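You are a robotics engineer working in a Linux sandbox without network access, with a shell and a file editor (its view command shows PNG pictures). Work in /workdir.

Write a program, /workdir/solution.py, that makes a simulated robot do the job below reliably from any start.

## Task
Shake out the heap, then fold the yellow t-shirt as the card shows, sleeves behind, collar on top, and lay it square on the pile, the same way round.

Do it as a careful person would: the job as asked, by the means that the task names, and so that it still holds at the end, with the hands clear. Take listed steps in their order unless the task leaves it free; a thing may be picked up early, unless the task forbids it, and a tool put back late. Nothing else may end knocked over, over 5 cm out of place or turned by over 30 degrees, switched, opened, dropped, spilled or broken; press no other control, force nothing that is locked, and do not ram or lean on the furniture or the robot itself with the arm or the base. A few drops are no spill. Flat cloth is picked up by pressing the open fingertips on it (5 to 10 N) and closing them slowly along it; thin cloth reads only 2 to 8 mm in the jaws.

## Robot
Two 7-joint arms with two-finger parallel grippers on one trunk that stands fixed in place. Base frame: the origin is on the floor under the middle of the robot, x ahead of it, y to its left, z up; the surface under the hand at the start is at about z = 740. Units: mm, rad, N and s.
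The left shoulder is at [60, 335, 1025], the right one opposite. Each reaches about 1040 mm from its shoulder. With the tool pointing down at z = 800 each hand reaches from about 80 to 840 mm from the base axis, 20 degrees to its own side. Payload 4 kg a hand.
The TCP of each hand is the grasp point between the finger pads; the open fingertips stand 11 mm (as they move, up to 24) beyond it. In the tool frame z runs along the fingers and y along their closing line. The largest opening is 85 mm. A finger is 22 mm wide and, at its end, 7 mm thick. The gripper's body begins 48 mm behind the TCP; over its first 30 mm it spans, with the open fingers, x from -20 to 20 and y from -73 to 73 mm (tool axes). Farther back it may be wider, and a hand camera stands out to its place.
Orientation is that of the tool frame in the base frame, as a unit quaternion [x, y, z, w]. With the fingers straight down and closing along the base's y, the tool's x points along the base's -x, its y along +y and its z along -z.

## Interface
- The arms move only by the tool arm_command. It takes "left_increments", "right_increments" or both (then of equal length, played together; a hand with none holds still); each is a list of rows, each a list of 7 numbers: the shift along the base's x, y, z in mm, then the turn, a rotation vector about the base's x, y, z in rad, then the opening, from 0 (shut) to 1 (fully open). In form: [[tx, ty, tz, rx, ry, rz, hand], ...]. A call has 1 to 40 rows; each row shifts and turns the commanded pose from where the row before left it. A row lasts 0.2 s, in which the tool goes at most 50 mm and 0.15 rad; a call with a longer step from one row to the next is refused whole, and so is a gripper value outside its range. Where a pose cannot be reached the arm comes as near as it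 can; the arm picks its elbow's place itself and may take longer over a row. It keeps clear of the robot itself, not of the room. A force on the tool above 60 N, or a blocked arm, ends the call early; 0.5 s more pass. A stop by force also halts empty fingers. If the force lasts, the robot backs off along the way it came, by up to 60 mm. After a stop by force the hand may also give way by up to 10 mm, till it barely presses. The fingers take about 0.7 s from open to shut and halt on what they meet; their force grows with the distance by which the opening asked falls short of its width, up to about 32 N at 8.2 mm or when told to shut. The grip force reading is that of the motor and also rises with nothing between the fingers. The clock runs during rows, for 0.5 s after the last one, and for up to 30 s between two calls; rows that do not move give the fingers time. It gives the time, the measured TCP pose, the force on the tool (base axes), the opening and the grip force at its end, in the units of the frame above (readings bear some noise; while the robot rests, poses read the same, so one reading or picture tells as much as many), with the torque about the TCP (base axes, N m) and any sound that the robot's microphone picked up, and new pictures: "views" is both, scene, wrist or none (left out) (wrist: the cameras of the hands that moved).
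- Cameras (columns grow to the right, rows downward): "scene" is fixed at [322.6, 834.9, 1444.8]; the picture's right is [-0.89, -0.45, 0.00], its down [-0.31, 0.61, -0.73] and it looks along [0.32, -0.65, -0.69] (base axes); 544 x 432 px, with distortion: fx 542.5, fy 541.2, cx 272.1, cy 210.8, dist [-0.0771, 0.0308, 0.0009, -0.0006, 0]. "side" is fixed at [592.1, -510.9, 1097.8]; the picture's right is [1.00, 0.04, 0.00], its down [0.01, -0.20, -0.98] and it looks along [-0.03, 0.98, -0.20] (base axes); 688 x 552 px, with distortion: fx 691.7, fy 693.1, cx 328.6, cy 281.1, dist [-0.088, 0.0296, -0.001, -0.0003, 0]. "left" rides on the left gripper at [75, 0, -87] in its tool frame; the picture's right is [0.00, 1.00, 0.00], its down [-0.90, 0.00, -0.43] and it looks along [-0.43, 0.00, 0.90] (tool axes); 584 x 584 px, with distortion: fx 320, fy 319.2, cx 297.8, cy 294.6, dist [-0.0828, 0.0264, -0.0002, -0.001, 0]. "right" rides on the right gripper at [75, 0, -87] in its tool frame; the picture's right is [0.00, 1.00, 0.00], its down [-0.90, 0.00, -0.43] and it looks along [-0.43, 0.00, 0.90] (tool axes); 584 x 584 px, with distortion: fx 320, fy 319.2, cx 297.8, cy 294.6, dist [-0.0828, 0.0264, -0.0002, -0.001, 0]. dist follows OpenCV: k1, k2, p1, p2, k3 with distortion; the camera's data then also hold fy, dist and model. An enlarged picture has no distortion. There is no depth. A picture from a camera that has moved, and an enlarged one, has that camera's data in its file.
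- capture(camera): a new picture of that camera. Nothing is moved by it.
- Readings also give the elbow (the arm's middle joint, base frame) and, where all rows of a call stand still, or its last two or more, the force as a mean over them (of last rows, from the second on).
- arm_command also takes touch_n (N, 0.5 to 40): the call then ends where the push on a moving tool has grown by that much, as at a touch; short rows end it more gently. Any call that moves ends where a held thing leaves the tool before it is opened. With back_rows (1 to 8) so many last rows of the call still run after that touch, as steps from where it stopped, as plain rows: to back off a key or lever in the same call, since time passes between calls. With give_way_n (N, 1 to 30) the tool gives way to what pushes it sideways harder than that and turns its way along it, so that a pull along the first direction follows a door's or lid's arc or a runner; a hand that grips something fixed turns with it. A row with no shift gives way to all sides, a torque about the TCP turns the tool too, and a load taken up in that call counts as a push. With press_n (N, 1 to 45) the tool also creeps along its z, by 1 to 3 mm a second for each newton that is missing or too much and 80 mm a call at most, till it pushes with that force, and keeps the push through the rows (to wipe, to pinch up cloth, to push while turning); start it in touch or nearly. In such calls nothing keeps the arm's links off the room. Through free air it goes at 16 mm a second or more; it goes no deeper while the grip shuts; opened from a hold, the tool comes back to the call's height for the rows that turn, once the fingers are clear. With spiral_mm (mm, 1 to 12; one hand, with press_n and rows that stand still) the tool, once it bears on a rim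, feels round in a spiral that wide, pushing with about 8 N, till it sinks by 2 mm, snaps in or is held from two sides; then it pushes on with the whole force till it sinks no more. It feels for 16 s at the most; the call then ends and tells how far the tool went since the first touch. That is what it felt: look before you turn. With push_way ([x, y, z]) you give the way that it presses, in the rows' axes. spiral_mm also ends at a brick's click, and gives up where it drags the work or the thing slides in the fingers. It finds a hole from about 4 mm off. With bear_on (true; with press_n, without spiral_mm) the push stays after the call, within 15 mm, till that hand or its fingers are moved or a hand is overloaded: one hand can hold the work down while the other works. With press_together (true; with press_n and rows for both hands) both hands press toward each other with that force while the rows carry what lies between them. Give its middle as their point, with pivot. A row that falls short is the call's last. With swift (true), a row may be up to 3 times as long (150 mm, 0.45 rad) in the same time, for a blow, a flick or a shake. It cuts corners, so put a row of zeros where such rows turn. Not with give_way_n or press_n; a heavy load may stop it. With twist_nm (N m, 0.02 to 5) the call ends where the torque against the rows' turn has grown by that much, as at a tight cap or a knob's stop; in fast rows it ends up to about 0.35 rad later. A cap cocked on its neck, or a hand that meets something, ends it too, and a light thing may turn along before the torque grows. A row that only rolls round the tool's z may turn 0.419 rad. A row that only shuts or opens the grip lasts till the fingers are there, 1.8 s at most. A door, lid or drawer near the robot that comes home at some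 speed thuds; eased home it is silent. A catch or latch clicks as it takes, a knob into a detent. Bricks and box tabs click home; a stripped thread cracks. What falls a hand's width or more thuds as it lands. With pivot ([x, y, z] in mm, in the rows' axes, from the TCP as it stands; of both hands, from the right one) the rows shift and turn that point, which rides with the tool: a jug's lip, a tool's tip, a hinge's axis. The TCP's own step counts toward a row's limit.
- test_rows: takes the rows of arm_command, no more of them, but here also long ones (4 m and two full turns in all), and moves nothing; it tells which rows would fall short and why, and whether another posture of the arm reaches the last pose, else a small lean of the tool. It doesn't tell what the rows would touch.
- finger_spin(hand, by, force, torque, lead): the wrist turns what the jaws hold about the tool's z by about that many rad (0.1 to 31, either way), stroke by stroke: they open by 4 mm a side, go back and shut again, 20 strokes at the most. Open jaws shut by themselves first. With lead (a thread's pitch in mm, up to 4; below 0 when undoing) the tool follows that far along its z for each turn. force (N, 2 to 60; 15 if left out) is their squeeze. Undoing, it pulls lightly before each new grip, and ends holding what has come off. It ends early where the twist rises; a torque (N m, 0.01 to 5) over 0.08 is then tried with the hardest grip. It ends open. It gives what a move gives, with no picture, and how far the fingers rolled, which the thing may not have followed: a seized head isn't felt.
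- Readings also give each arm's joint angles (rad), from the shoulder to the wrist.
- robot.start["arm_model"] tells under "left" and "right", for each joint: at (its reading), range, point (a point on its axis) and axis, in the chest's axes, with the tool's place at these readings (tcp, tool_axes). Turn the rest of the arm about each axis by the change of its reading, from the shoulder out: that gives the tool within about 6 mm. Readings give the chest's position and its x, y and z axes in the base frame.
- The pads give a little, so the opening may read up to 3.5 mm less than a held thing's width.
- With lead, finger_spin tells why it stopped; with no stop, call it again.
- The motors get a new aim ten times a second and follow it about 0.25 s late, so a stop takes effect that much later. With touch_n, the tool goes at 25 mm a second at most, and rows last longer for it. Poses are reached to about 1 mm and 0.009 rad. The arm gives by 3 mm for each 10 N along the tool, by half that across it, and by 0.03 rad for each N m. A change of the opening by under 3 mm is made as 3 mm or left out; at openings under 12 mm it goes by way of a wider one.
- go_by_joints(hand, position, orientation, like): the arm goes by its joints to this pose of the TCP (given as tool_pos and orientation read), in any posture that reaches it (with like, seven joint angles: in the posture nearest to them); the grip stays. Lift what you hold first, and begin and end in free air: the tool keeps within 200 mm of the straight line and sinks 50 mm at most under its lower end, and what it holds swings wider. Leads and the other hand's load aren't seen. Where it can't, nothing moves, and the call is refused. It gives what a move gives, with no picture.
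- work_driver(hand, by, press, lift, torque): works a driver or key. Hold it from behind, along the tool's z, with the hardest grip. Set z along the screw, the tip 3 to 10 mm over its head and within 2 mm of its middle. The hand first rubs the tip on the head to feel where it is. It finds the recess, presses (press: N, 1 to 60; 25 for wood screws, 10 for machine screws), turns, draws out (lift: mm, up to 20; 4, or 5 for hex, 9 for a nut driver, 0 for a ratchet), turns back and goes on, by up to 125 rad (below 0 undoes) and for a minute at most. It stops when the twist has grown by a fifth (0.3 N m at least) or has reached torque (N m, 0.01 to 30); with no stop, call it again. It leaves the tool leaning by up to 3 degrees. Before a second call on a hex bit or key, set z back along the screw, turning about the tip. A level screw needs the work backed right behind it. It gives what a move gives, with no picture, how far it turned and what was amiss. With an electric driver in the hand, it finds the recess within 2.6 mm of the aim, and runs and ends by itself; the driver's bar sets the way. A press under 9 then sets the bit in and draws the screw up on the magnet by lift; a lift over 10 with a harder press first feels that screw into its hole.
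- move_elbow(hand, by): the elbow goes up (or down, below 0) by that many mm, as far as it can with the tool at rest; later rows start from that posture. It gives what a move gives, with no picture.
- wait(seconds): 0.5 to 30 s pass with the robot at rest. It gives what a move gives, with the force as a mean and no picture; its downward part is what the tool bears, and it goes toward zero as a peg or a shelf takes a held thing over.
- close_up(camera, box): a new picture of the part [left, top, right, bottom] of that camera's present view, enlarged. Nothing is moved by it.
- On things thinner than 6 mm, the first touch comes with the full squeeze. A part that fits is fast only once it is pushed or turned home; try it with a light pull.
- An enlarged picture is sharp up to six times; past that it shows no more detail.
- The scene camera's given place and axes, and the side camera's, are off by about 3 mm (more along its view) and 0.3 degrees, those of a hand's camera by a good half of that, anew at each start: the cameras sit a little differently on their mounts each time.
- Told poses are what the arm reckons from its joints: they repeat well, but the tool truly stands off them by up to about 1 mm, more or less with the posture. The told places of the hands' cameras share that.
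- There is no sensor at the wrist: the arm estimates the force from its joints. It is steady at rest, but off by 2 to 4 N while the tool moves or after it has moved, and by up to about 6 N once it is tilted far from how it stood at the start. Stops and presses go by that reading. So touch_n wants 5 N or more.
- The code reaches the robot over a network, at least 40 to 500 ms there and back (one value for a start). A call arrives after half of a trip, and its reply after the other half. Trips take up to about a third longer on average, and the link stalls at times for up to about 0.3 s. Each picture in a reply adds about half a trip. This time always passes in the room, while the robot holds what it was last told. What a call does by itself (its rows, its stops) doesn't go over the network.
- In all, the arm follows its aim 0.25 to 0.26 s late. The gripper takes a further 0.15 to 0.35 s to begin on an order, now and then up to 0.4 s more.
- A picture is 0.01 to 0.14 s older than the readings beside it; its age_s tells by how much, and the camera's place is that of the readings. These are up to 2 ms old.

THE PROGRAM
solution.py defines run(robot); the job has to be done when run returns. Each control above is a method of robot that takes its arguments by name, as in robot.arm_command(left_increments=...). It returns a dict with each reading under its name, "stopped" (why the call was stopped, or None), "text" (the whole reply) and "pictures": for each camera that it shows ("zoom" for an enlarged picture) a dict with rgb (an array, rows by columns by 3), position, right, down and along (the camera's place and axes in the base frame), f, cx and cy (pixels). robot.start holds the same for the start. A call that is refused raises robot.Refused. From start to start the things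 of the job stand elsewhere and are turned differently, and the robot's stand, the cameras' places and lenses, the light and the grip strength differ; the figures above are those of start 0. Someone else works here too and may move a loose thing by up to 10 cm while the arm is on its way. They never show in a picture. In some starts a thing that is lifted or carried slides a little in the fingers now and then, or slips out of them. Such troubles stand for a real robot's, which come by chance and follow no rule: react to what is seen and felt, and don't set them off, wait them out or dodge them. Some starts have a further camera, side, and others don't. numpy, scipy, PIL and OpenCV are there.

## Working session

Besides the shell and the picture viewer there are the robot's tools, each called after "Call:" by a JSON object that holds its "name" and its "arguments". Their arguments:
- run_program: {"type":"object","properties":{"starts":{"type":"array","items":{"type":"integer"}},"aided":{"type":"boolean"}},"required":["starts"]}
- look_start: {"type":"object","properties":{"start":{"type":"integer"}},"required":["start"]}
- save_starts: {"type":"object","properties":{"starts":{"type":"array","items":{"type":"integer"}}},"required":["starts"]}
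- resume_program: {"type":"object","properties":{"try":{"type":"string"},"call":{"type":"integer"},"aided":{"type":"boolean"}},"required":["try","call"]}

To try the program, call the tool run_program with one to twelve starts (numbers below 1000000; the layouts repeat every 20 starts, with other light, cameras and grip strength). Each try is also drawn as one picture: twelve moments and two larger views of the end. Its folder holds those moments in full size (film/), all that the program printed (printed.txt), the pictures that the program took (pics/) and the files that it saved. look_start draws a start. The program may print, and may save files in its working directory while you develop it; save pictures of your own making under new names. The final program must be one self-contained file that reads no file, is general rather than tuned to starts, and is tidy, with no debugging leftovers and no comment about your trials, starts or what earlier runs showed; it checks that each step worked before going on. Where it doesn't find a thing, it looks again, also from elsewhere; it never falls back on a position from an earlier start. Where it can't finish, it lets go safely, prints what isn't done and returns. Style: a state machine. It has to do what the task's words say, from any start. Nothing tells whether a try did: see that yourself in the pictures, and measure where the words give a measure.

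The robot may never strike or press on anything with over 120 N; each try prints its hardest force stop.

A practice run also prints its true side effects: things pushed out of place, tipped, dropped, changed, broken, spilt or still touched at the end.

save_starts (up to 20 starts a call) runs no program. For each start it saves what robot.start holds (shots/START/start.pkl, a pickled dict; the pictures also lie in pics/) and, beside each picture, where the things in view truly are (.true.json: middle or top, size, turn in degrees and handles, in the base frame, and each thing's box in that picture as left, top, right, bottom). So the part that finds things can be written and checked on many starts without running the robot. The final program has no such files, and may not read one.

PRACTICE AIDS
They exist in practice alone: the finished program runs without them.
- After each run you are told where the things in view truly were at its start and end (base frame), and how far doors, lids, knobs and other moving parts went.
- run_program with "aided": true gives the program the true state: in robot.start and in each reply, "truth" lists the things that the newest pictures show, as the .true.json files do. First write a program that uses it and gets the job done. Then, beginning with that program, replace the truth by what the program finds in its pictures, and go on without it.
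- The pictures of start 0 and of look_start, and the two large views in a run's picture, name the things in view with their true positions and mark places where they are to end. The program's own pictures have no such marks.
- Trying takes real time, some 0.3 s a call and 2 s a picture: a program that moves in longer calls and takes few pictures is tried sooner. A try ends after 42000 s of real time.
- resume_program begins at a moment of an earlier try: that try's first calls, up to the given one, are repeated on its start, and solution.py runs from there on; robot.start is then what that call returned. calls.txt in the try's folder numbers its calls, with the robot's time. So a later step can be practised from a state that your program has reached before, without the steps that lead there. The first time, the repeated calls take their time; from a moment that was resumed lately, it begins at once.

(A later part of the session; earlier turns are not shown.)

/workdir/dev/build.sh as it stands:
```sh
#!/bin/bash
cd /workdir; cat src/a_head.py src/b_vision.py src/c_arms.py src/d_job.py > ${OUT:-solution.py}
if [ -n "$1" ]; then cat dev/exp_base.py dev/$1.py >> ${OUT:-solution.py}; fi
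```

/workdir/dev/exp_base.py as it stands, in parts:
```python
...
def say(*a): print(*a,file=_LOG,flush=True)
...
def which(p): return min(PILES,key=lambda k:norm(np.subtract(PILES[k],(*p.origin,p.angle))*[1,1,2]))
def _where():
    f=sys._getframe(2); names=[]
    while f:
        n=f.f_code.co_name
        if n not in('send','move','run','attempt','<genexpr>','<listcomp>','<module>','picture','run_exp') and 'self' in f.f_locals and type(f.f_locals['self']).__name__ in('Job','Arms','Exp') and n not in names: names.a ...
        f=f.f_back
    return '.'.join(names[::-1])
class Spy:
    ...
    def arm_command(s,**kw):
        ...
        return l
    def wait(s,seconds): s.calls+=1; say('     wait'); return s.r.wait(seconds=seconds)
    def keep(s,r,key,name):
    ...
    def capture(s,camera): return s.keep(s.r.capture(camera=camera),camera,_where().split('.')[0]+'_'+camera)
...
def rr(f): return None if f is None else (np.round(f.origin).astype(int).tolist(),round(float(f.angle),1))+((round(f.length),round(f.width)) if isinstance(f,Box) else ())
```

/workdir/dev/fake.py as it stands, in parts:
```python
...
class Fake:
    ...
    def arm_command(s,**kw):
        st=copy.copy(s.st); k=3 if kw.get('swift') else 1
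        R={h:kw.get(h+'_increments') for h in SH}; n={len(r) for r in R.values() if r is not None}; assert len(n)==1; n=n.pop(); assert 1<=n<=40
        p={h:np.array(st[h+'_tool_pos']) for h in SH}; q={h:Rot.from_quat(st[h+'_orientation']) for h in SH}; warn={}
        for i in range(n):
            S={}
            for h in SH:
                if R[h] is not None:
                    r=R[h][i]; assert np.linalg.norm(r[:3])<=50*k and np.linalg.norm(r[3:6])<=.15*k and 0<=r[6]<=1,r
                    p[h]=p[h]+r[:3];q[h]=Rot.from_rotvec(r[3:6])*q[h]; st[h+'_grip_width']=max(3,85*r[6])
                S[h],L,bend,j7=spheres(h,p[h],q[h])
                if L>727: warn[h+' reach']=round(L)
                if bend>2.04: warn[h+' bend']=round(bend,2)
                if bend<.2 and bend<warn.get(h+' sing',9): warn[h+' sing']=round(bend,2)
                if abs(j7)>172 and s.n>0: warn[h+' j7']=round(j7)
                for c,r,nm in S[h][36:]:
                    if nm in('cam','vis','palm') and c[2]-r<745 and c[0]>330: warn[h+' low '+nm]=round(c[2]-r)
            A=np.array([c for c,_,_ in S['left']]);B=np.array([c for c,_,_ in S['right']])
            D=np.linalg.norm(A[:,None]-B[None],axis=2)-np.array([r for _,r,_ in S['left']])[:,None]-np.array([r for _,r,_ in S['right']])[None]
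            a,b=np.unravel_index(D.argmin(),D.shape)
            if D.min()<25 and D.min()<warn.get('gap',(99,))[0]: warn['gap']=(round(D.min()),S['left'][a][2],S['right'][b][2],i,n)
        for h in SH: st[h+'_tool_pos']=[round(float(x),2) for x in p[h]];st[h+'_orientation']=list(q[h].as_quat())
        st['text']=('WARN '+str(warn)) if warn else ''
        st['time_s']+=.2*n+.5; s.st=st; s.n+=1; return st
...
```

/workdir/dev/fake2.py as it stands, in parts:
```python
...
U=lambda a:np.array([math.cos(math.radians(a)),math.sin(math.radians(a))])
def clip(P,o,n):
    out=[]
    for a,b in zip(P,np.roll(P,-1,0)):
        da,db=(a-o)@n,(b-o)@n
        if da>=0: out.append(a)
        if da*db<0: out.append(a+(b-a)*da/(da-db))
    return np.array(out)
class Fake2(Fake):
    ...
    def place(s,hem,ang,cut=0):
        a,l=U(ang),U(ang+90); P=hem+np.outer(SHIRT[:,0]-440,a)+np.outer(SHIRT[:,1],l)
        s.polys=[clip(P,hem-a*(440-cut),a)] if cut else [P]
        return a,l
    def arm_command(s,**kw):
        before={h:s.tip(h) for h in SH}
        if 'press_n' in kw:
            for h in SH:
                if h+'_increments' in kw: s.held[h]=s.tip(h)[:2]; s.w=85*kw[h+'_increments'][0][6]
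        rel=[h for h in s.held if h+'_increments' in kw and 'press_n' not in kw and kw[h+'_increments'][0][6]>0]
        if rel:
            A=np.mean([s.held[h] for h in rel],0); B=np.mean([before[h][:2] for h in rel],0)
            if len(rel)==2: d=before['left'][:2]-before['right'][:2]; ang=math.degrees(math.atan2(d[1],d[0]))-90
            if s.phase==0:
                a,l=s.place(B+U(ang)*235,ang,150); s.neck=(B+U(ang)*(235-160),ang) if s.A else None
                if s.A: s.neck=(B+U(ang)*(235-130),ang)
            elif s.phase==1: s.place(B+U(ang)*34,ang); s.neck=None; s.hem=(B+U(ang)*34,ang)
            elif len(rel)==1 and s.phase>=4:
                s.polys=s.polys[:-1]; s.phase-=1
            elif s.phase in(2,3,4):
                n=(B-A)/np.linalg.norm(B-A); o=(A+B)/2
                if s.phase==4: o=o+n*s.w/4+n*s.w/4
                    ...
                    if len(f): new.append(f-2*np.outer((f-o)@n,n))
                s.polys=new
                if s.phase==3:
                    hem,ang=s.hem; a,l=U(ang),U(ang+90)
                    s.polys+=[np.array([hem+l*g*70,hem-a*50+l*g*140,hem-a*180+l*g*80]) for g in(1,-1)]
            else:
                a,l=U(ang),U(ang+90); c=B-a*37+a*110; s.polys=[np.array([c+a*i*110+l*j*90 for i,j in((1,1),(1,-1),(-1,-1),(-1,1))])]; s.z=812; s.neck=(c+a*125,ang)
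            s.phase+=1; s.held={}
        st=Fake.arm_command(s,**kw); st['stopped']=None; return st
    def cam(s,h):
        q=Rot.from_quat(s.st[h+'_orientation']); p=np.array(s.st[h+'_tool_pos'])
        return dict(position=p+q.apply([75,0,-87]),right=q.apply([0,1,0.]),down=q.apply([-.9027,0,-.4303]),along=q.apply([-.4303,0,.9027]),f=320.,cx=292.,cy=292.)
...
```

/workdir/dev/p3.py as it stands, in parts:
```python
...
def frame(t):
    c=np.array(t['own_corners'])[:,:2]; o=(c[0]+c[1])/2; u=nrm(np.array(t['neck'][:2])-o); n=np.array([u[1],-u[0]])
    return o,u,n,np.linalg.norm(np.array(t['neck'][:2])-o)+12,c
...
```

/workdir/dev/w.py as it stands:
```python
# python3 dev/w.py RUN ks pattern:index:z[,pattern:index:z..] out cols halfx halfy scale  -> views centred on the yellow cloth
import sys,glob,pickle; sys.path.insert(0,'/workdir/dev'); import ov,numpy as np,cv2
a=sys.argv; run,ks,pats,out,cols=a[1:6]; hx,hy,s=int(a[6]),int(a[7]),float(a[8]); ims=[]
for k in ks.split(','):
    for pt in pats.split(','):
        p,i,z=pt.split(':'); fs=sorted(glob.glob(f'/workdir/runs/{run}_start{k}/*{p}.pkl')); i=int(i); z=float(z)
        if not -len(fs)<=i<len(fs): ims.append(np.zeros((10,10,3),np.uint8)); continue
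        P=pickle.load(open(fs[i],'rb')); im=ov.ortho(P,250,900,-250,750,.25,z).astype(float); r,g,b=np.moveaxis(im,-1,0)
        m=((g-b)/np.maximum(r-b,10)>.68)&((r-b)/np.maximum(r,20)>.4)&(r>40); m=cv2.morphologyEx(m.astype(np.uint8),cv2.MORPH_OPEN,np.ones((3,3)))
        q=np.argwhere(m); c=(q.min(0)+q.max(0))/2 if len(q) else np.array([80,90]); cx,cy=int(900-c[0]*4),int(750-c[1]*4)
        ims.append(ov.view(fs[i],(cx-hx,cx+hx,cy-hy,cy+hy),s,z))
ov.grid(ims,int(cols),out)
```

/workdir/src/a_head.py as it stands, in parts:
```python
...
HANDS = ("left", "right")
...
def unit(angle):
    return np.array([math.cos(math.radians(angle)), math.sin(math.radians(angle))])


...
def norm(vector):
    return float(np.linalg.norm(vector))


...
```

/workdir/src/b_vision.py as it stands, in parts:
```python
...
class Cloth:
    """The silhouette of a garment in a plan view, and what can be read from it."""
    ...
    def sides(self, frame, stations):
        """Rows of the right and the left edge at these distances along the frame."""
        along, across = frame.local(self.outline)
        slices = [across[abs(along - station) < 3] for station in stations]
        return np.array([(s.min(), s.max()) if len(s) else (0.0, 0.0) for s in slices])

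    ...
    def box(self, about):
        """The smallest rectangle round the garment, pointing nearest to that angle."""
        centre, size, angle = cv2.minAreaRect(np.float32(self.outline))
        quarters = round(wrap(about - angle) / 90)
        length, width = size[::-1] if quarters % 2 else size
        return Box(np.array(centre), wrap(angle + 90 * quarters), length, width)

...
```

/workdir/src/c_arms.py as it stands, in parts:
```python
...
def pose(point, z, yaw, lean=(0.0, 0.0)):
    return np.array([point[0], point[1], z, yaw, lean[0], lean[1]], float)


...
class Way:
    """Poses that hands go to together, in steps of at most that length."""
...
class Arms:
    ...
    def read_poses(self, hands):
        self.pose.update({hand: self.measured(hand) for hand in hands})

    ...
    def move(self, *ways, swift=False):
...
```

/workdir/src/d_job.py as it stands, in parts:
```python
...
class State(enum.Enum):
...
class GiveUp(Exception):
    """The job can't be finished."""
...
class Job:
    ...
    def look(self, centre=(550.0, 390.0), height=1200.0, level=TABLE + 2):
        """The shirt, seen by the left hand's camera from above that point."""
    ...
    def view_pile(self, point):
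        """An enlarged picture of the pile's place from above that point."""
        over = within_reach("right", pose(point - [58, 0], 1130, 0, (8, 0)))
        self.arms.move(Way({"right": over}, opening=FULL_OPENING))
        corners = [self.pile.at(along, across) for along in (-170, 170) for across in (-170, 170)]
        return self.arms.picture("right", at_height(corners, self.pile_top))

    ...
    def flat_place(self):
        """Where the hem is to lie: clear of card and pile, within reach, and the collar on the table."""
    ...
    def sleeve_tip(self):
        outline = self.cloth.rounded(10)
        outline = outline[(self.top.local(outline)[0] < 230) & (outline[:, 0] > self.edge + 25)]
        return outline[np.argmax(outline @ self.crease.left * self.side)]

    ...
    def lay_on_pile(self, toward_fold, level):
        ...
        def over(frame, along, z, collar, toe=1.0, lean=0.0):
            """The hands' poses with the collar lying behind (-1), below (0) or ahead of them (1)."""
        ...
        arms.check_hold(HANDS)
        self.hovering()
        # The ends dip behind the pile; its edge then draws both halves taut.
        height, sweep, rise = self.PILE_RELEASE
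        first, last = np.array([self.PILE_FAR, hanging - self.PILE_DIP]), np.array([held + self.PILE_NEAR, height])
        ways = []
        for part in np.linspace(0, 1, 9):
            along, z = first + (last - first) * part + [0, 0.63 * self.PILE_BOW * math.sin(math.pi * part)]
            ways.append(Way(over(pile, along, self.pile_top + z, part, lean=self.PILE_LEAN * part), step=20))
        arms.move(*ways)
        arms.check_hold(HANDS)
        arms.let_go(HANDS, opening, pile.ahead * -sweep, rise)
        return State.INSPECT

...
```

```bash
cd /workdir; python3 - <<'E'
p='/workdir/dev/fake2.py'; s=open(p).read()
i=s.index("            if s.phase==0:"); j=s.index("        st=Fake.arm_command(s,**kw)")
s=s[:i]+'''            f=sys._getframe(); N=set()
            while f: N.add(f.f_code.co_name); f=f.f_back
            if 'pinch' in N: pass
            elif 'shake' in N:
                a,l=s.place(B+U(ang)*235,ang,150); s.neck=(B+U(ang)*(235-130),ang) if s.A else None; s.z=742
            elif 'spread' in N: s.place(B+U(ang)*34,ang); s.neck=None; s.hem=(B+U(ang)*34,ang); s.z=742
            elif 'fold_corner' in N:
                hem,ang=s.hem; a,l=U(ang),U(ang+90); g=np.sign((A-hem)@l); P=s.polys[0].copy()
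                m=((P-hem)@a>-5)&((P-hem)@l*g>100); P[m]=hem+l*g*84; s.polys=[P]
            elif 'fold_sleeve' in N or 'fold_hem' in N:
                n=(B-A)/np.linalg.norm(B-A); o=(A+B)/2
                if 'fold_hem' in N: o=o+n*s.w/4
                s.polys=[clip(s.polys[0],o,n)]
            else:
                a,l=U(ang),U(ang+90); c=B-a*(37 if 'lay_on_pile' in N else 17)+a*110+l*(12 if 'lay_on_pile' in N else 0); s.polys=[np.array([c+a*i*110+l*j*90 for i,j in((1,1),(1,-1),(-1,-1),(-1,1))])]; s.z=812; s.neck=(c+a*125,ang)
            s.held={}
'''+s[j:]
s=s.replace("    def cam(s,h):","    def go_by_joints(s,**kw): print('   go_by_joints',kw['hand']); return s.st\n    def cam(s,h):")
open(p,'w').write(s)
p='/workdir/dev/fake.py'; s=open(p).read()
s=s.replace("max(3,85*r[6])","max(5,85*r[6])"); open(p,'w').write(s)
p='/workdir/dev/exp_base.py'; s=open(p).read()
s=s.replace("    def wait(s,seconds)","    def go_by_joints(s,**kw):\n        say('     go_by_joints',kw['hand'],s.last[kw['hand']+'_joint angles']); l=s.last=s.r.go_by_joints(**kw); s.calls+=1; say('       ->',l[kw['hand']+'_joint angles'],l[kw['hand']+'_tool_pos'],l['stopped']); return l\n    def wait(s,seconds)")
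s=s.replace("'attempt',","'attempt','carry_edge',")
open(p,'w').write(s)
E
cat > dev/exp9.py <<'E'


VAR={ # layout: overrides
 3:dict(HEM_RELEASE=(55,0)),
 6:dict(HEM_RELEASE=(55,0),PILE_BOW=0),
 10:dict(HEM_RELEASE=(45,20),PILE_FAR=170,WIND=True),
 13:dict(HEM_RELEASE=(45,20),CORNER_GIVE=0),
 14:dict(HEM_RELEASE=(65,16),PILE_BOW=0,PILE_FAR=170),
 15:dict(PILE_DIP=35,CORNER_GIVE=8),
 16:dict(HEM_RELEASE=(65,16),STRIP_GRIP=(28,9)),
 17:dict(HEM_RELEASE=(40,0),STRIP_GRIP=(28,9),PILE_BOW=0),
 4:dict(HEM_RELEASE=(45,20),CORNER_APEX=38),
 19:dict(CORNER_APEX=38),
 1:dict(HEM_RELEASE=(45,20),CORNER_RELEASE=(15,14),CORNER_GIVE=0,PILE_DIP=35),
 11:dict(HEM_RELEASE=(55,0),CORNER_RELEASE=(15,14),PILE_FAR=170,WIND=True),
}
class Exp(Job):
    MAX_VISITS={State.SHAKE:2,State.SPREAD:3,State.FOLD_SLEEVE:5,State.FOLD_CORNER:5,State.TURN_OVER:3}
    WIND=False
    def __init__(self,robot):
        Job.__init__(self,robot); A=self.arms; p0,l0=A.pinch,A.let_go
        def pinch(t,o,**kw):
            say('     targets',{h:np.round(v).astype(int).tolist() for h,v in t.items()}); return p0(t,o,**kw)
        def let_go(*a,**kw):
            if self.visits[State.FOLD_HEM]: self.snap('side')
            return l0(*a,**kw)
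        A.pinch,A.let_go=pinch,let_go
    def snap(self,*cams):
        for c in cams:
            try: self.robot.capture(camera=c)
            except self.robot.Refused: pass
    def edges(self): return self.cloth.sides(self.top,np.arange(40.,421,40)).round().astype(int).T.tolist()
    def survey(self):
        s=Job.survey(self); k=which(self.pile); v=VAR.get(k,{}); say('     layout',k,v)
        for a,b in v.items(): setattr(self,a,b)
        say('     pile',rr(self.pile),round(self.pile_top,1),'edge',self.edge,'place',rr(self.flat_place())); return s
    def assess(self):
        if self.visits[State.FOLD_HEM]: self.look(); raise GiveUp('exp end')
        s=Job.assess(self); say('     assess',s.name,'hem',rr(self.hem),'face_up',self.face_up,'top',rr(self.top),'joints',[self.arms.reading[h+'_joint angles'] for h in HANDS])
        return s
    def fold_sleeve(self):
        say('     sleeve',self.side,'crease',rr(self.crease),'tip',self.flat_tip,self.sleeve_tip(),self.edges()); return Job.fold_sleeve(self)
    def fold_corner(self):
        say('     corner',self.side,'top',rr(self.top),'crease',rr(self.crease),self.edges()); return Job.fold_corner(self)
    def fold_hem(self):
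        say('     strip top',rr(self.top),self.edges())
        s=Job.fold_hem(self); say('     packet',rr(self.cloth.box(self.top.angle))); return s
    def hovering(self):
        say('     pile',rr(self.pile),round(self.pile_top,1)); self.snap('scene','side')
    def inspect(self):
        s=Job.inspect(self); self.view_pile(self.pile.origin+[0,-90])
        if not self.visits[State.LAY_AGAIN]: return State.LAY_AGAIN
        if self.visits[State.STRAIGHTEN]: s=State.DONE
        if s is State.DONE and self.WIND:
            A=self.arms; A.move(Way({'left':pose((450,600),1200,0),'right':pose((560,100),1080,75,unit(75)*25)})); r=A.reading
            try:
                A.reading=self.robot.go_by_joints(hand='right',position=r['right_tool_pos'],orientation=r['right_orientation'],like=[0.412,1.452,-1.766,0.927,-1.543,-1.326,3.0]); A.read_poses(HANDS)
            except self.robot.Refused as e: say('refused',e)
            self.look()
        return s
_nk=Cloth.neckline
def _neckline(self,frame):
    v=_nk(self,frame); say('     neckline',round(v,2),round(frame.angle)); return v
Cloth.neckline=_neckline
def run(robot):
    j=Exp(Spy(robot)); j.robot.job=j
    try: j.run()
    except Exception: say(traceback.format_exc()); print('CRASH',traceback.format_exc()[-60:])
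E
dev/build.sh exp9; (python3 dev/fake2.py 3 6 10 13 14 15 > /tmp/d1.txt 2>&1 &  python3 dev/fake2.py 16 17 4 19 1 11 > /tmp/d2.txt 2>&1; wait); cat /tmp/d1.txt /tmp/d2.txt | cut -c1-200
```

```text
== 3
On the pile: 179 x 219, at -4, 12, turn 0; neck 1.00.
On the pile: 179 x 218, at -4, 13, turn 0; neck 1.00.
On the pile: 179 x 218, at 2, -0, turn -0; neck 1.00.
   time 184 calls 76 pile (array([615.,  -6.]), -17.0)
   [spread.pinch] #29  > WARN {'gap': (-53, 'upper', 'fore', 11, 16)}
   [spread.pinch] #30  > WARN {'gap': (-12, 'upper', 'fore', 6, 7)}
   [spread] #31  > WARN {'gap': (-32, 'upper', 'fore', 1, 17)}
   [fold_corner.pinch] #41  > WARN {'left sing': np.float64(0.19)}
   [fold_corner.pinch] #42  > WARN {'left sing': np.float64(0.19)}
   [turn_over.lay_on_pile] #93  > WARN {'right sing': np.float64(0.17)}
   [turn_over.lay_on_pile.let_go] #94  > WARN {'right sing': np.float64(0.17)}
   [inspect.look_on_pile] #95  > WARN {'right sing': np.float64(0.17)}
   [inspect.look_on_pile.view_pile] #96  > WARN {'right sing': np.float64(0.13)}
   [lay_again.lay_on_pile] #105  > WARN {'right sing': np.float64(0.17)}
   [lay_again.lay_on_pile.let_go] #106  > WARN {'right sing': np.float64(0.17)}
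   [inspect.look_on_pile] #107  > WARN {'right sing': np.float64(0.17)}
   [inspect.look_on_pile.view_pile] #108  > WARN {'right sing': np.float64(0.13)}
== 6
On the pile: 179 x 218, at -4, 12, turn 0; neck 1.00.
On the pile: 180 x 218, at -4, 12, turn 0; neck 1.00.
On the pile: 180 x 218, at 2, 0, turn -0; neck 1.00.
   time 215 calls 84 pile (array([596.,  -9.]), 17.0)
   [turn_over.lay_on_pile] #105  > WARN {'left sing': np.float64(0.06), 'right j7': 177}
   [turn_over.lay_on_pile.let_go] #106  > WARN {'right j7': 174}
   [inspect.look_on_pile] #107  > WARN {'left sing': np.float64(0.19), 'left j7': -177}
   [lay_again.lay_on_pile] #117  > WARN {'left sing': np.float64(0.06), 'right j7': 177}
   [lay_again.lay_on_pile.let_go] #118  > WARN {'right j7': 174}
   [inspect.look_on_pile] #119  > WARN {'left sing': np.float64(0.19), 'left j7': -177}
== 10
On the pile: 179 x 218, at -4, 12, turn -0; neck 1.00.
On the pile: 179 x 218, at -4, 12, turn 0; neck 1.00.
On the pile: 179 x 218, at 2, 0, turn 0; neck 1.00.
   go_by_joints right
   time 219 calls 86 pile (array([632.,  -5.]), 14.0)
   [turn_over.lay_on_pile] #105  > WARN {'left sing': np.float64(0.09), 'right j7': -176}
   [turn_over.lay_on_pile.let_go] #106  > WARN {'right j7': -178, 'left sing': np.float64(0.1)}
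   [inspect.look_on_pile] #107  > WARN {'left sing': np.float64(0.15)}
   [lay_again.lay_on_pile] #117  > WARN {'left sing': np.float64(0.09), 'right j7': -176}
   [lay_again.lay_on_pile.let_go] #118  > WARN {'right j7': -178, 'left sing': np.float64(0.1)}
   [inspect.look_on_pile] #119  > WARN {'left sing': np.float64(0.15)}
== 13
On the pile: 179 x 218, at -4, 12, turn -0; neck 1.00.
On the pile: 179 x 218, at -4, 12, turn -0; neck 1.00.
On the pile: 179 x 218, at 2, 0, turn -0; neck 1.00.
   time 208 calls 82 pile (array([526.,  -3.]), 15.0)
   [fold_corner.pinch] #49  > WARN {'left sing': np.float64(0.19)}
   [fold_corner.pinch] #50  > WARN {'left sing': np.float64(0.19)}
   [turn_over.lay_on_pile] #101  > WARN {'left sing': np.float64(0.08), 'right j7': -174}
   [turn_over.lay_on_pile.let_go] #102  > WARN {'right j7': -177}
   [inspect.look_on_pile] #103  > WARN {'right j7': -177}
   [lay_again.lay_on_pile] #113  > WARN {'left sing': np.float64(0.08), 'right j7': 179}
   [lay_again.lay_on_pile.let_go] #114  > WARN {'right j7': -173}
== 14
On the pile: 179 x 219, at -4, 12, turn -0; neck 1.00.
On the pile: 179 x 219, at -4, 12, turn 0; neck 1.00.
On the pile: 180 x 218, at 1, 0, turn -0; neck 1.00.
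   time 183 calls 76 pile (array([575.,  -8.]), -20.0)
   [spread.pinch] #29  > WARN {'gap': (-53, 'upper', 'fore', 11, 16)}
   [spread.pinch] #30  > WARN {'gap': (-12, 'upper', 'fore', 0, 7)}
   [spread] #31  > WARN {'gap': (-31, 'upper', 'fore', 1, 17)}
   [turn_over.lay_on_pile] #93  > WARN {'right sing': np.float64(0.16)}
   [lay_again.lay_on_pile] #105  > WARN {'right sing': np.float64(0.16)}
== 15
On the pile: 179 x 219, at -4, 12, turn 0; neck 1.00.
On the pile: 179 x 218, at -4, 12, turn 0; neck 1.00.
On the pile: 180 x 218, at 1, 0, turn -0; neck 1.00.
   time 189 calls 76 pile (array([593., -19.]), 15.0)
   [spread.pinch] #29  > WARN {'gap': (-53, 'upper', 'fore', 11, 16)}
   [spread.pinch] #30  > WARN {'gap': (-12, 'upper', 'fore', 0, 7)}
   [spread] #31  > WARN {'gap': (-31, 'upper', 'fore', 1, 17)}
   [turn_over.lay_on_pile] #93  > WARN {'left sing': np.float64(0.08), 'right j7': 179}
   [turn_over.lay_on_pile.let_go] #94  > WARN {'right j7': 176, 'left sing': np.float64(0.19)}
   [inspect.look_on_pile] #95  > WARN {'left sing': np.float64(0.17), 'left j7': 176}
   [lay_again.lay_on_pile] #105  > WARN {'left sing': np.float64(0.08), 'right j7': 179}
   [lay_again.lay_on_pile.let_go] #106  > WARN {'right j7': 176, 'left sing': np.float64(0.2)}
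   [inspect.look_on_pile] #107  > WARN {'left sing': np.float64(0.17), 'left j7': 176}
== 16
On the pile: 179 x 218, at -4, 12, turn -0; neck 1.00.
On the pile: 179 x 218, at -4, 12, turn 0; neck 1.00.
On the pile: 179 x 218, at 2, 0, turn -0; neck 1.00.
   time 203 calls 82 pile (array([594.,  -1.]), -8.0)
   [turn_over.lay_on_pile] #101  > WARN {'right j7': 173}
   [turn_over.lay_on_pile.let_go] #102  > WARN {'right sing': np.float64(0.18)}
   [inspect.look_on_pile] #103  > WARN {'right sing': np.float64(0.18)}
   [inspect.look_on_pile.view_pile] #104  > WARN {'right sing': np.float64(0.08)}
   [lay_again.lay_on_pile] #113  > WARN {'right j7': 173}
   [lay_again.lay_on_pile.let_go] #114  > WARN {'right sing': np.float64(0.18)}
   [inspect.look_on_pile] #115  > WARN {'right sing': np.float64(0.18)}
   [inspect.look_on_pile.view_pile] #116  > WARN {'right sing': np.float64(0.08)}
== 17
On the pile: 179 x 218, at -4, 12, turn 0; neck 0.20.
On the pile: 179 x 218, at -4, 12, turn -0; neck 0.20.
On the pile: 179 x 217, at 2, 0, turn -0; neck 0.20.
   time 212 calls 84 pile (array([609., -15.]), 2.0)
   [turn_over.lay_on_pile] #105  > WARN {'right j7': 176}
   [turn_over.lay_on_pile.let_go] #106  > WARN {'right j7': -174, 'left sing': np.float64(0.14)}
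   [lay_again.lay_on_pile] #117  > WARN {'right j7': 176}
   [lay_again.lay_on_pile.let_go] #118  > WARN {'right j7': -174, 'left sing': np.float64(0.14)}
== 4
On the pile: 179 x 218, at -4, 13, turn 0; neck 1.00.
On the pile: 179 x 218, at -4, 12, turn 0; neck 1.00.
On the pile: 179 x 218, at 1, 0, turn 0; neck 1.00.
   time 184 calls 76 pile (array([536.,  -6.]), -7.0)
   [spread.pinch] #29  > WARN {'gap': (-46, 'upper', 'fore', 11, 16)}
   [spread.pinch] #30  > WARN {'gap': (-9, 'upper', 'fore', 6, 7)}
   [spread] #31  > WARN {'gap': (-30, 'upper', 'fore', 1, 17)}
   [inspect.look_on_pile.view_pile] #96  > WARN {'right sing': np.float64(0.02)}
   [inspect.look_on_pile.view_pile] #108  > WARN {'right sing': np.float64(0.02)}
== 19
On the pile: 178 x 217, at -4, 12, turn 0; neck 1.00.
On the pile: 178 x 217, at -4, 12, turn 0; neck 1.00.
On the pile: 179 x 218, at 2, 0, turn -0; neck 1.00.
   time 210 calls 84 pile (array([552.,  -5.]), -7.0)
   [fold_corner.pinch] #53  > WARN {'left sing': np.float64(0.16)}
   [fold_corner.pinch] #54  > WARN {'left sing': np.float64(0.16)}
   [fold_corner] #55  > WARN {'left sing': np.float64(0.14)}
   [fold_corner] #71  > WARN {'left sing': np.float64(0.19)}
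   [turn_over.lay_on_pile] #105  > WARN {'right j7': -176}
   [inspect.look_on_pile.view_pile] #108  > WARN {'right sing': np.float64(0.05)}
   [lay_again.lay_on_pile] #117  > WARN {'right j7': -176}
   [inspect.look_on_pile.view_pile] #120  > WARN {'right sing': np.float64(0.05)}
== 1
On the pile: 179 x 218, at -4, 12, turn 0; neck 1.00.
On the pile: 179 x 218, at -4, 12, turn 0; neck 1.00.
On the pile: 179 x 217, at 2, 0, turn -0; neck 1.00.
   time 212 calls 83 pile (array([505.,  -7.]), 11.0)
   [fold_corner.pinch] #51  > WARN {'left sing': np.float64(0.18)}
   [fold_corner.pinch] #52  > WARN {'left sing': np.float64(0.18)}
   [turn_over.lay_on_pile] #103  > WARN {'left sing': np.float64(0.13), 'right j7': -176}
   [inspect.look_on_pile] #105  > WARN {'left sing': np.float64(0.16)}
   [lay_again.lay_on_pile] #115  > WARN {'left sing': np.float64(0.13), 'right j7': -172}
   [lay_again.lay_on_pile.let_go] #116  > WARN {'right j7': 173}
   [inspect.look_on_pile] #117  > WARN {'left sing': np.float64(0.16), 'right j7': 173}
== 11
On the pile: 179 x 218, at -4, 12, turn -0; neck 1.00.
On the pile: 179 x 218, at -4, 12, turn 0; neck 1.00.
On the pile: 180 x 218, at 1, 0, turn -0; neck 1.00.
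   go_by_joints right
   time 218 calls 86 pile (array([600., -15.]), 16.0)
   [turn_over.lay_on_pile] #105  > WARN {'left sing': np.float64(0.06), 'right j7': 176}
   [turn_over.lay_on_pile.let_go] #106  > WARN {'right j7': 174, 'left sing': np.float64(0.2)}
   [inspect.look_on_pile] #107  > WARN {'left sing': np.float64(0.18), 'left j7': 177}
   [lay_again.lay_on_pile] #117  > WARN {'left sing': np.float64(0.06), 'right j7': 176}
   [lay_again.lay_on_pile.let_go] #118  > WARN {'right j7': 174}
   [inspect.look_on_pile] #119  > WARN {'left sing': np.float64(0.18), 'left j7': 177}
```

```bash
cd /workdir; python3 - <<'E'
p='/workdir/src/d_job.py'; s=open(p).read()
a="over(pile, along, self.pile_top + z, part, lean=self.PILE_LEAN * part)"
assert a in s
s=s.replace(a,"over(pile, along, self.pile_top + z, part, 1 - part, self.PILE_LEAN * part)")
open(p,'w').write(s)
E
dev/build.sh exp9; python3 dev/fake2.py 6 11 2>&1 | cut -c1-160; rm -rf src_013; cp -r src src_013
```

```text
== 6
On the pile: 179 x 218, at -4, 12, turn -0; neck 1.00.
On the pile: 179 x 218, at -4, 12, turn 0; neck 1.00.
On the pile: 180 x 218, at 1, 0, turn 0; neck 1.00.
   time 215 calls 84 pile (array([596.,  -9.]), 17.0)
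   [turn_over.lay_on_pile] #105  > WARN {'left j7': -177, 'right j7': -172}
   [turn_over.lay_on_pile.let_go] #106  > WARN {'right j7': -179}
   [inspect.look_on_pile] #107  > WARN {'left j7': 174}
   [lay_again.lay_on_pile] #117  > WARN {'left j7': -177, 'right j7': -172}
   [lay_again.lay_on_pile.let_go] #118  > WARN {'right j7': -179}
   [inspect.look_on_pile] #119  > WARN {'left j7': 174}
== 11
On the pile: 179 x 218, at -4, 12, turn 0; neck 1.00.
On the pile: 179 x 218, at -4, 12, turn 0; neck 1.00.
On the pile: 179 x 218, at 2, 0, turn 0; neck 1.00.
   go_by_joints right
   time 218 calls 86 pile (array([600., -15.]), 16.0)
   [turn_over.lay_on_pile] #105  > WARN {'left j7': 173}
   [turn_over.lay_on_pile.let_go] #106  > WARN {'right j7': -178}
   [lay_again.lay_on_pile] #117  > WARN {'left j7': 173}
   [lay_again.lay_on_pile.let_go] #118  > WARN {'right j7': -178}
```

Call:
{"name": "run_program", "arguments": {"starts": [63,66,70,73,74,75,76,77,64,79,61,71], "aided": true}}

```text
start 63: the program ran to its end; ended at 307 s after 142 calls; force stops 0; side effects: none; picture: runs/013_start63/film.png
truly, at the start (base frame, mm): small yellow t-shirt middle [569.0, 439.0, 772.0], its own corners (two of the hem, then the upper outer ends) [[490.0, 434.0, 741.0], [562.0, 443.0, 741.0], [618.0, 341.0, 741.0], [514.0, 516.0, 741.0]], the middle of its top edge [653.0, 417.0, 745.0], 20% lying open; small folded blue t-shirt middle [615.0, -6.0, 785.0], turned -107.0 degrees; small folded cream t-shirt middle [610.0, -13.0, 764.0], turned -110.0 degrees; shirt pile board middle [612.0, -10.0, 747.0], turned -108.0 degrees
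truly, at the end (base frame, mm): small yellow t-shirt middle [594.0, 14.0, 803.0], its own corners (two of the hem, then the upper outer ends) [[727.0, 62.0, 811.0], [672.0, -122.0, 804.0], [611.0, 56.0, 808.0], [593.0, -34.0, 809.0]], the middle of its top edge [693.0, -1.0, 802.0], 29% lying open; small folded blue t-shirt middle [657.0, -16.0, 785.0], turned -100.0 degrees; small folded cream t-shirt middle [614.0, -15.0, 764.0], turned -109.0 degrees; shirt pile board middle [612.0, -10.0, 747.0], turned -108.0 degrees
On the pile: 197 x 226, at 1, -4, turn 1; neck 0.81.
On the pile: 206 x 215, at -26, 4, turn -2; neck 0.81.
Missed in 'draw the shirt square on the pile': the right hand caught too little cloth.
On the pile: 220 x 209, at -13, 4, turn -0; neck 0.70.

start 66: the program ran to its end; ended at 344 s after 152 calls; force stops 0; side effects: none; picture: runs/013_start66/film.png
truly, at the start (base frame, mm): small yellow t-shirt middle [563.0, 421.0, 772.0], its own corners (two of the hem, then the upper outer ends) [[642.0, 425.0, 741.0], [570.0, 416.0, 741.0], [514.0, 519.0, 741.0], [618.0, 344.0, 741.0]], the middle of its top edge [479.0, 443.0, 745.0], 20% lying open; small folded blue t-shirt middle [596.0, -9.0, 785.0], turned -73.0 degrees; small folded cream t-shirt middle [598.0, -12.0, 764.0], turned -76.0 degrees; shirt pile board middle [596.0, -14.0, 747.0], turned -74.0 degrees
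truly, at the end (base frame, mm): small yellow t-shirt middle [609.0, -1.0, 805.0], its own corners (two of the hem, then the upper outer ends) [[705.0, 67.0, 801.0], [733.0, -93.0, 781.0], [653.0, -18.0, 806.0], [638.0, -18.0, 802.0]], the middle of its top edge [715.0, 29.0, 795.0], 32% lying open; small folded blue t-shirt middle [596.0, -9.0, 785.0], turned -73.0 degrees; small folded cream t-shirt middle [598.0, -12.0, 764.0], turned -76.0 degrees; shirt pile board middle [596.0, -14.0, 747.0], turned -74.0 degrees
On the pile: 207 x 190, at 50, -1, turn -6; neck 0.04.
On the pile: 222 x 181, at 54, -8, turn -7; neck 0.08.
On the pile: 225 x 225, at 25, -3, turn -4; neck 0.79.

start 70: the program ran to its end; ended at 304 s after 160 calls; force stops 0; side effects: none; picture: runs/013_start70/film.png
truly, at the start (base frame, mm): small yellow t-shirt middle [563.0, 421.0, 772.0], its own corners (two of the hem, then the upper outer ends) [[642.0, 425.0, 741.0], [570.0, 416.0, 741.0], [514.0, 519.0, 741.0], [618.0, 344.0, 741.0]], the middle of its top edge [479.0, 443.0, 745.0], 20% lying open; small folded blue t-shirt middle [632.0, -5.0, 785.0], turned -76.0 degrees; small folded cream t-shirt middle [634.0, -7.0, 764.0], turned -78.0 degrees; shirt pile board middle [632.0, -10.0, 747.0], turned -77.0 degrees
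truly, at the end (base frame, mm): small yellow t-shirt middle [634.0, -10.0, 807.0], its own corners (two of the hem, then the upper outer ends) [[757.0, 62.0, 795.0], [755.0, -36.0, 804.0], [655.0, -48.0, 808.0], [658.0, -22.0, 809.0]], the middle of its top edge [726.0, -17.0, 801.0], 30% lying open; small folded blue t-shirt middle [631.0, -5.0, 785.0], turned -76.0 degrees; small folded cream t-shirt middle [634.0, -7.0, 764.0], turned -78.0 degrees; shirt pile board middle [632.0, -10.0, 747.0], turned -77.0 degrees
On the pile: 191 x 212, at 41, 3, turn -2; neck 0.82.
On the pile: 198 x 205, at 41, -1, turn -3; neck 0.73.
On the pile: 205 x 227, at 17, -6, turn -7; neck 0.62.

start 73: the program ran to its end; ended at 287 s after 133 calls; force stops 0; side effects: none; picture: runs/013_start73/film.png
truly, at the start (base frame, mm): small yellow t-shirt middle [563.0, 421.0, 772.0], its own corners (two of the hem, then the upper outer ends) [[642.0, 425.0, 741.0], [570.0, 416.0, 741.0], [514.0, 519.0, 741.0], [618.0, 344.0, 741.0]], the middle of its top edge [479.0, 443.0, 745.0], 20% lying open; small folded blue t-shirt middle [526.0, -3.0, 785.0], turned -75.0 degrees; small folded cream t-shirt middle [528.0, -5.0, 764.0], turned -77.0 degrees; shirt pile board middle [526.0, -8.0, 747.0], turned -76.0 degrees; t-shirt folding card middle [876.0, 457.0, 873.0], turned -77.0 degrees
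truly, at the end (base frame, mm): small yellow t-shirt middle [553.0, 16.0, 808.0], its own corners (two of the hem, then the upper outer ends) [[645.0, 101.0, 781.0], [656.0, -10.0, 793.0], [572.0, 1.0, 807.0], [576.0, 50.0, 818.0]], the middle of its top edge [652.0, 50.0, 789.0], 27% lying open; small folded blue t-shirt middle [526.0, -3.0, 785.0], turned -75.0 degrees; small folded cream t-shirt middle [528.0, -5.0, 764.0], turned -77.0 degrees; shirt pile board middle [526.0, -8.0, 747.0], turned -76.0 degrees
On the pile: 202 x 209, at 40, 3, turn 5; neck 0.86.
Trouble in 'lift the shirt and lay it on the pile again': the left hand holds no cloth.
Not done: find the shirt, and what follows it: exp end.

start 74: the program ran to its end; ended at 250 s after 128 calls; force stops 0; side effects: none; picture: runs/013_start74/film.png
truly, at the start (base frame, mm): small yellow t-shirt middle [569.0, 439.0, 772.0], its own corners (two of the hem, then the upper outer ends) [[490.0, 434.0, 741.0], [562.0, 443.0, 741.0], [618.0, 341.0, 741.0], [514.0, 516.0, 741.0]], the middle of its top edge [653.0, 417.0, 745.0], 20% lying open; small folded blue t-shirt middle [575.0, -8.0, 785.0], turned -110.0 degrees; small folded cream t-shirt middle [569.0, -12.0, 764.0], turned -113.0 degrees; shirt pile board middle [572.0, -12.0, 747.0], turned -112.0 degrees
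truly, at the end (base frame, mm): small yellow t-shirt middle [729.0, -30.0, 782.0], its own corners (two of the hem, then the upper outer ends) [[716.0, -5.0, 742.0], [676.0, -88.0, 742.0], [765.0, 30.0, 766.0], [696.0, -68.0, 769.0]], the middle of its top edge [753.0, -19.0, 742.0], 14% lying open; small folded blue t-shirt middle [575.0, -8.0, 785.0], turned -110.0 degrees; small folded cream t-shirt middle [569.0, -12.0, 764.0], turned -113.0 degrees; shirt pile board middle [572.0, -12.0, 747.0], turned -112.0 degrees
Missed in 'fold a side in at the hem': the left hand caught too little cloth.
On the pile: 203 x 112, at 147, 15, turn 4; neck 0.40.
Trouble in 'lift the shirt and lay it on the pile again': a hand didn't get to the cloth.
Not done: find the shirt, and what follows it: exp end.

start 75: the program ran to its end; ended at 169 s after 88 calls; force stops 0; side effects: none; picture: runs/013_start75/film.png
truly, at the start (base frame, mm): small yellow t-shirt middle [569.0, 439.0, 772.0], its own corners (two of the hem, then the upper outer ends) [[490.0, 435.0, 741.0], [562.0, 444.0, 741.0], [618.0, 341.0, 741.0], [514.0, 516.0, 741.0]], the middle of its top edge [653.0, 417.0, 745.0], 20% lying open; small folded blue t-shirt middle [593.0, -19.0, 785.0], turned -75.0 degrees; small folded cream t-shirt middle [595.0, -21.0, 764.0], turned -78.0 degrees; shirt pile board middle [593.0, -24.0, 747.0], turned -76.0 degrees
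truly, at the end (base frame, mm): small yellow t-shirt middle [457.0, 324.0, 754.0], its own corners (two of the hem, then the upper outer ends) [[371.0, 369.0, 757.0], [387.0, 259.0, 749.0], [397.0, 313.0, 759.0], [435.0, 282.0, 762.0]], the middle of its top edge [336.0, 329.0, 742.0], 28% lying open; small folded blue t-shirt middle [593.0, -19.0, 785.0], turned -75.0 degrees; small folded cream t-shirt middle [595.0, -21.0, 764.0], turned -78.0 degrees; shirt pile board middle [593.0, -24.0, 747.0], turned -76.0 degrees
Trouble in 'fold the hem up to the collar': the right hand holds no cloth.
Not done: find the shirt, and what follows it: exp end.

start 76: the program ran to its end; ended at 334 s after 151 calls; force stops 0; side effects: none; picture: runs/013_start76/film.png
truly, at the start (base frame, mm): small yellow t-shirt middle [563.0, 421.0, 772.0], its own corners (two of the hem, then the upper outer ends) [[642.0, 425.0, 741.0], [570.0, 416.0, 741.0], [514.0, 519.0, 741.0], [618.0, 344.0, 741.0]], the middle of its top edge [479.0, 443.0, 745.0], 20% lying open; small folded blue t-shirt middle [594.0, -1.0, 785.0], turned -98.0 degrees; small folded cream t-shirt middle [592.0, -15.0, 764.0], turned -101.0 degrees; shirt pile board middle [593.0, -6.0, 747.0], turned -99.0 degrees
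truly, at the end (base frame, mm): small yellow t-shirt middle [581.0, 11.0, 811.0], its own corners (two of the hem, then the upper outer ends) [[656.0, 14.0, 804.0], [651.0, -74.0, 827.0], [610.0, 60.0, 814.0], [625.0, 71.0, 806.0]], the middle of its top edge [706.0, 11.0, 797.0], 26% lying open; small folded blue t-shirt middle [594.0, -1.0, 785.0], turned -98.0 degrees; small folded cream t-shirt middle [592.0, -15.0, 764.0], turned -101.0 degrees; shirt pile board middle [592.0, -6.0, 747.0], turned -99.0 degrees
On the pile: 185 x 238, at 6, -1, turn 3; neck 0.74.
Missed in 'lift the shirt and lay it on the pile again': the left hand caught too little cloth.
Missed in 'lift the shirt and lay it on the pile again': the left hand caught too little cloth.
Missed in 'lift the shirt and lay it on the pile again': the left hand caught too little cloth.
Missed in 'lift the shirt and lay it on the pile again': the left hand caught too little cloth.
Not done: find the shirt, and what follows it: exp end.

start 77: the program ran to its end; ended at 355 s after 153 calls; force stops 0; side effects: none; picture: runs/013_start77/film.png
truly, at the start (base frame, mm): small yellow t-shirt middle [563.0, 421.0, 772.0], its own corners (two of the hem, then the upper outer ends) [[642.0, 425.0, 741.0], [570.0, 416.0, 741.0], [514.0, 519.0, 741.0], [618.0, 344.0, 741.0]], the middle of its top edge [479.0, 443.0, 745.0], 20% lying open; small folded blue t-shirt middle [609.0, -15.0, 785.0], turned -88.0 degrees; small folded cream t-shirt middle [609.0, -23.0, 764.0], turned -90.0 degrees; shirt pile board middle [608.0, -20.0, 747.0], turned -89.0 degrees
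truly, at the end (base frame, mm): small yellow t-shirt middle [607.0, -17.0, 808.0], its own corners (two of the hem, then the upper outer ends) [[708.0, 14.0, 803.0], [690.0, -76.0, 803.0], [645.0, -33.0, 809.0], [647.0, -12.0, 808.0]], the middle of its top edge [720.0, -23.0, 797.0], 29% lying open; small folded blue t-shirt middle [609.0, -15.0, 785.0], turned -88.0 degrees; small folded cream t-shirt middle [609.0, -23.0, 764.0], turned -90.0 degrees; shirt pile board middle [608.0, -20.0, 747.0], turned -89.0 degrees
On the pile: 191 x 208, at 37, -0, turn -2; neck 0.09.
On the pile: 200 x 212, at 38, -4, turn -3; neck 0.12.
On the pile: 209 x 225, at 9, -5, turn -5; neck 0.77.

start 64: the program ran to its end; ended at 288 s after 139 calls; force stops 0; side effects: none; picture: runs/013_start64/film.png
truly, at the start (base frame, mm): small yellow t-shirt middle [569.0, 439.0, 772.0], its own corners (two of the hem, then the upper outer ends) [[490.0, 434.0, 741.0], [562.0, 443.0, 741.0], [618.0, 341.0, 741.0], [514.0, 516.0, 741.0]], the middle of its top edge [653.0, 417.0, 745.0], 20% lying open; small folded blue t-shirt middle [536.0, -6.0, 785.0], turned -97.0 degrees; small folded cream t-shirt middle [533.0, -21.0, 764.0], turned -100.0 degrees; shirt pile board middle [534.0, -11.0, 747.0], turned -99.0 degrees
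truly, at the end (base frame, mm): small yellow t-shirt middle [536.0, -1.0, 806.0], its own corners (two of the hem, then the upper outer ends) [[648.0, 45.0, 802.0], [593.0, -112.0, 803.0], [578.0, 35.0, 807.0], [562.0, -28.0, 803.0]], the middle of its top edge [649.0, -23.0, 796.0], 33% lying open; small folded blue t-shirt middle [535.0, -6.0, 785.0], turned -97.0 degrees; small folded cream t-shirt middle [533.0, -21.0, 764.0], turned -100.0 degrees; shirt pile board middle [534.0, -11.0, 747.0], turned -99.0 degrees
On the pile: 215 x 225, at 22, -3, turn -1; neck 0.13.
On the pile: 220 x 216, at 22, 0, turn -2; neck 0.76.
On the pile: 219 x 232, at 9, -4, turn -1; neck 0.82.

start 79: the program ran to its end; ended at 294 s after 153 calls; force stops 0; side effects: none; picture: runs/013_start79/film.png
truly, at the start (base frame, mm): small yellow t-shirt middle [563.0, 421.0, 772.0], its own corners (two of the hem, then the upper outer ends) [[642.0, 425.0, 741.0], [570.0, 416.0, 741.0], [514.0, 519.0, 741.0], [618.0, 344.0, 741.0]], the middle of its top edge [479.0, 443.0, 745.0], 20% lying open; small folded blue t-shirt middle [552.0, -5.0, 785.0], turned -97.0 degrees; small folded cream t-shirt middle [550.0, -20.0, 764.0], turned -99.0 degrees; shirt pile board middle [550.0, -10.0, 747.0], turned -98.0 degrees; t-shirt folding card middle [859.0, 400.0, 873.0], turned -73.0 degrees
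truly, at the end (base frame, mm): small yellow t-shirt middle [539.0, -4.0, 808.0], its own corners (two of the hem, then the upper outer ends) [[638.0, 22.0, 808.0], [610.0, -68.0, 807.0], [581.0, 6.0, 810.0], [566.0, -28.0, 806.0]], the middle of its top edge [658.0, -15.0, 803.0], 30% lying open; small folded blue t-shirt middle [552.0, -5.0, 785.0], turned -97.0 degrees; small folded cream t-shirt middle [549.0, -20.0, 764.0], turned -99.0 degrees; shirt pile board middle [550.0, -10.0, 747.0], turned -98.0 degrees
On the pile: 200 x 224, at 23, 3, turn -1; neck 0.81.
On the pile: 203 x 237, at 33, -1, turn -0; neck 0.79.
On the pile: 203 x 236, at 1, -3, turn -2; neck 0.75.

start 61: the program ran to its end; ended at 364 s after 158 calls; force stops 0; side effects: none; picture: runs/013_start61/film.png
truly, at the start (base frame, mm): small yellow t-shirt middle [563.0, 421.0, 772.0], its own corners (two of the hem, then the upper outer ends) [[642.0, 425.0, 741.0], [570.0, 416.0, 741.0], [514.0, 519.0, 741.0], [618.0, 344.0, 741.0]], the middle of its top edge [479.0, 443.0, 745.0], 20% lying open; small folded blue t-shirt middle [505.0, -7.0, 785.0], turned -79.0 degrees; small folded cream t-shirt middle [507.0, -9.0, 764.0], turned -82.0 degrees; shirt pile board middle [505.0, -12.0, 747.0], turned -80.0 degrees
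truly, at the end (base frame, mm): small yellow t-shirt middle [492.0, -6.0, 810.0], its own corners (two of the hem, then the upper outer ends) [[577.0, 66.0, 801.0], [592.0, -43.0, 806.0], [497.0, -3.0, 814.0], [532.0, -11.0, 818.0]], the middle of its top edge [603.0, 2.0, 797.0], 28% lying open; small folded blue t-shirt middle [505.0, -7.0, 785.0], turned -79.0 degrees; small folded cream t-shirt middle [507.0, -9.0, 764.0], turned -82.0 degrees; shirt pile board middle [505.0, -12.0, 747.0], turned -80.0 degrees
On the pile: 196 x 229, at 3, 3, turn 1; neck 0.67.
Missed in 'lift the shirt and lay it on the pile again': the left hand caught too little cloth.
Missed in 'lift the shirt and lay it on the pile again': the left hand caught too little cloth.
Missed in 'lift the shirt and lay it on the pile again': the left hand caught too little cloth.
Missed in 'lift the shirt and lay it on the pile again': the left hand caught too little cloth.
Not done: find the shirt, and what follows it: exp end.

start 71: the program ran to its end; ended at 303 s after 146 calls; force stops 0; side effects: none; picture: runs/013_start71/film.png
truly, at the start (base frame, mm): small yellow t-shirt middle [563.0, 421.0, 772.0], its own corners (two of the hem, then the upper outer ends) [[642.0, 425.0, 741.0], [570.0, 416.0, 741.0], [514.0, 519.0, 741.0], [618.0, 344.0, 741.0]], the middle of its top edge [479.0, 443.0, 745.0], 20% lying open; small folded blue t-shirt middle [600.0, -15.0, 785.0], turned -74.0 degrees; small folded cream t-shirt middle [602.0, -17.0, 764.0], turned -77.0 degrees; shirt pile board middle [600.0, -20.0, 747.0], turned -76.0 degrees
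truly, at the end (base frame, mm): small yellow t-shirt middle [583.0, -10.0, 806.0], its own corners (two of the hem, then the upper outer ends) [[671.0, 82.0, 801.0], [700.0, -103.0, 786.0], [630.0, -14.0, 811.0], [620.0, -33.0, 807.0]], the middle of its top edge [689.0, 28.0, 797.0], 31% lying open; small folded blue t-shirt middle [599.0, -15.0, 785.0], turned -74.0 degrees; small folded cream t-shirt middle [601.0, -18.0, 764.0], turned -77.0 degrees; shirt pile board middle [600.0, -20.0, 747.0], turned -76.0 degrees
On the pile: 218 x 238, at 10, -4, turn 2; neck 0.81.
On the pile: 224 x 233, at 8, -2, turn 0; neck 0.80.
On the pile: 223 x 226, at -2, -3, turn 0; neck 0.81.
```

```bash
cd /workdir; python3 dev/w.py 013 63,66,70,73,74,75 "assess_leftzoom:-1:742,fold_corner_leftzoom:0:746,fold_sleeve_leftzoom:0:746,fold_corner_leftzoom:-1:746,fold_sleeve_leftzoom:-1:746" out/a.png 5 250 250 0.62; python3 dev/w.py 013 63,66,70,73,74,76,77,64,79,61,71 "fold_hem_leftzoom:-1:754,inspect_rightzoom:0:816,inspect_rightzoom:2:816" out/b.png 6 150 150 0.85
```

```text
(no output)
```

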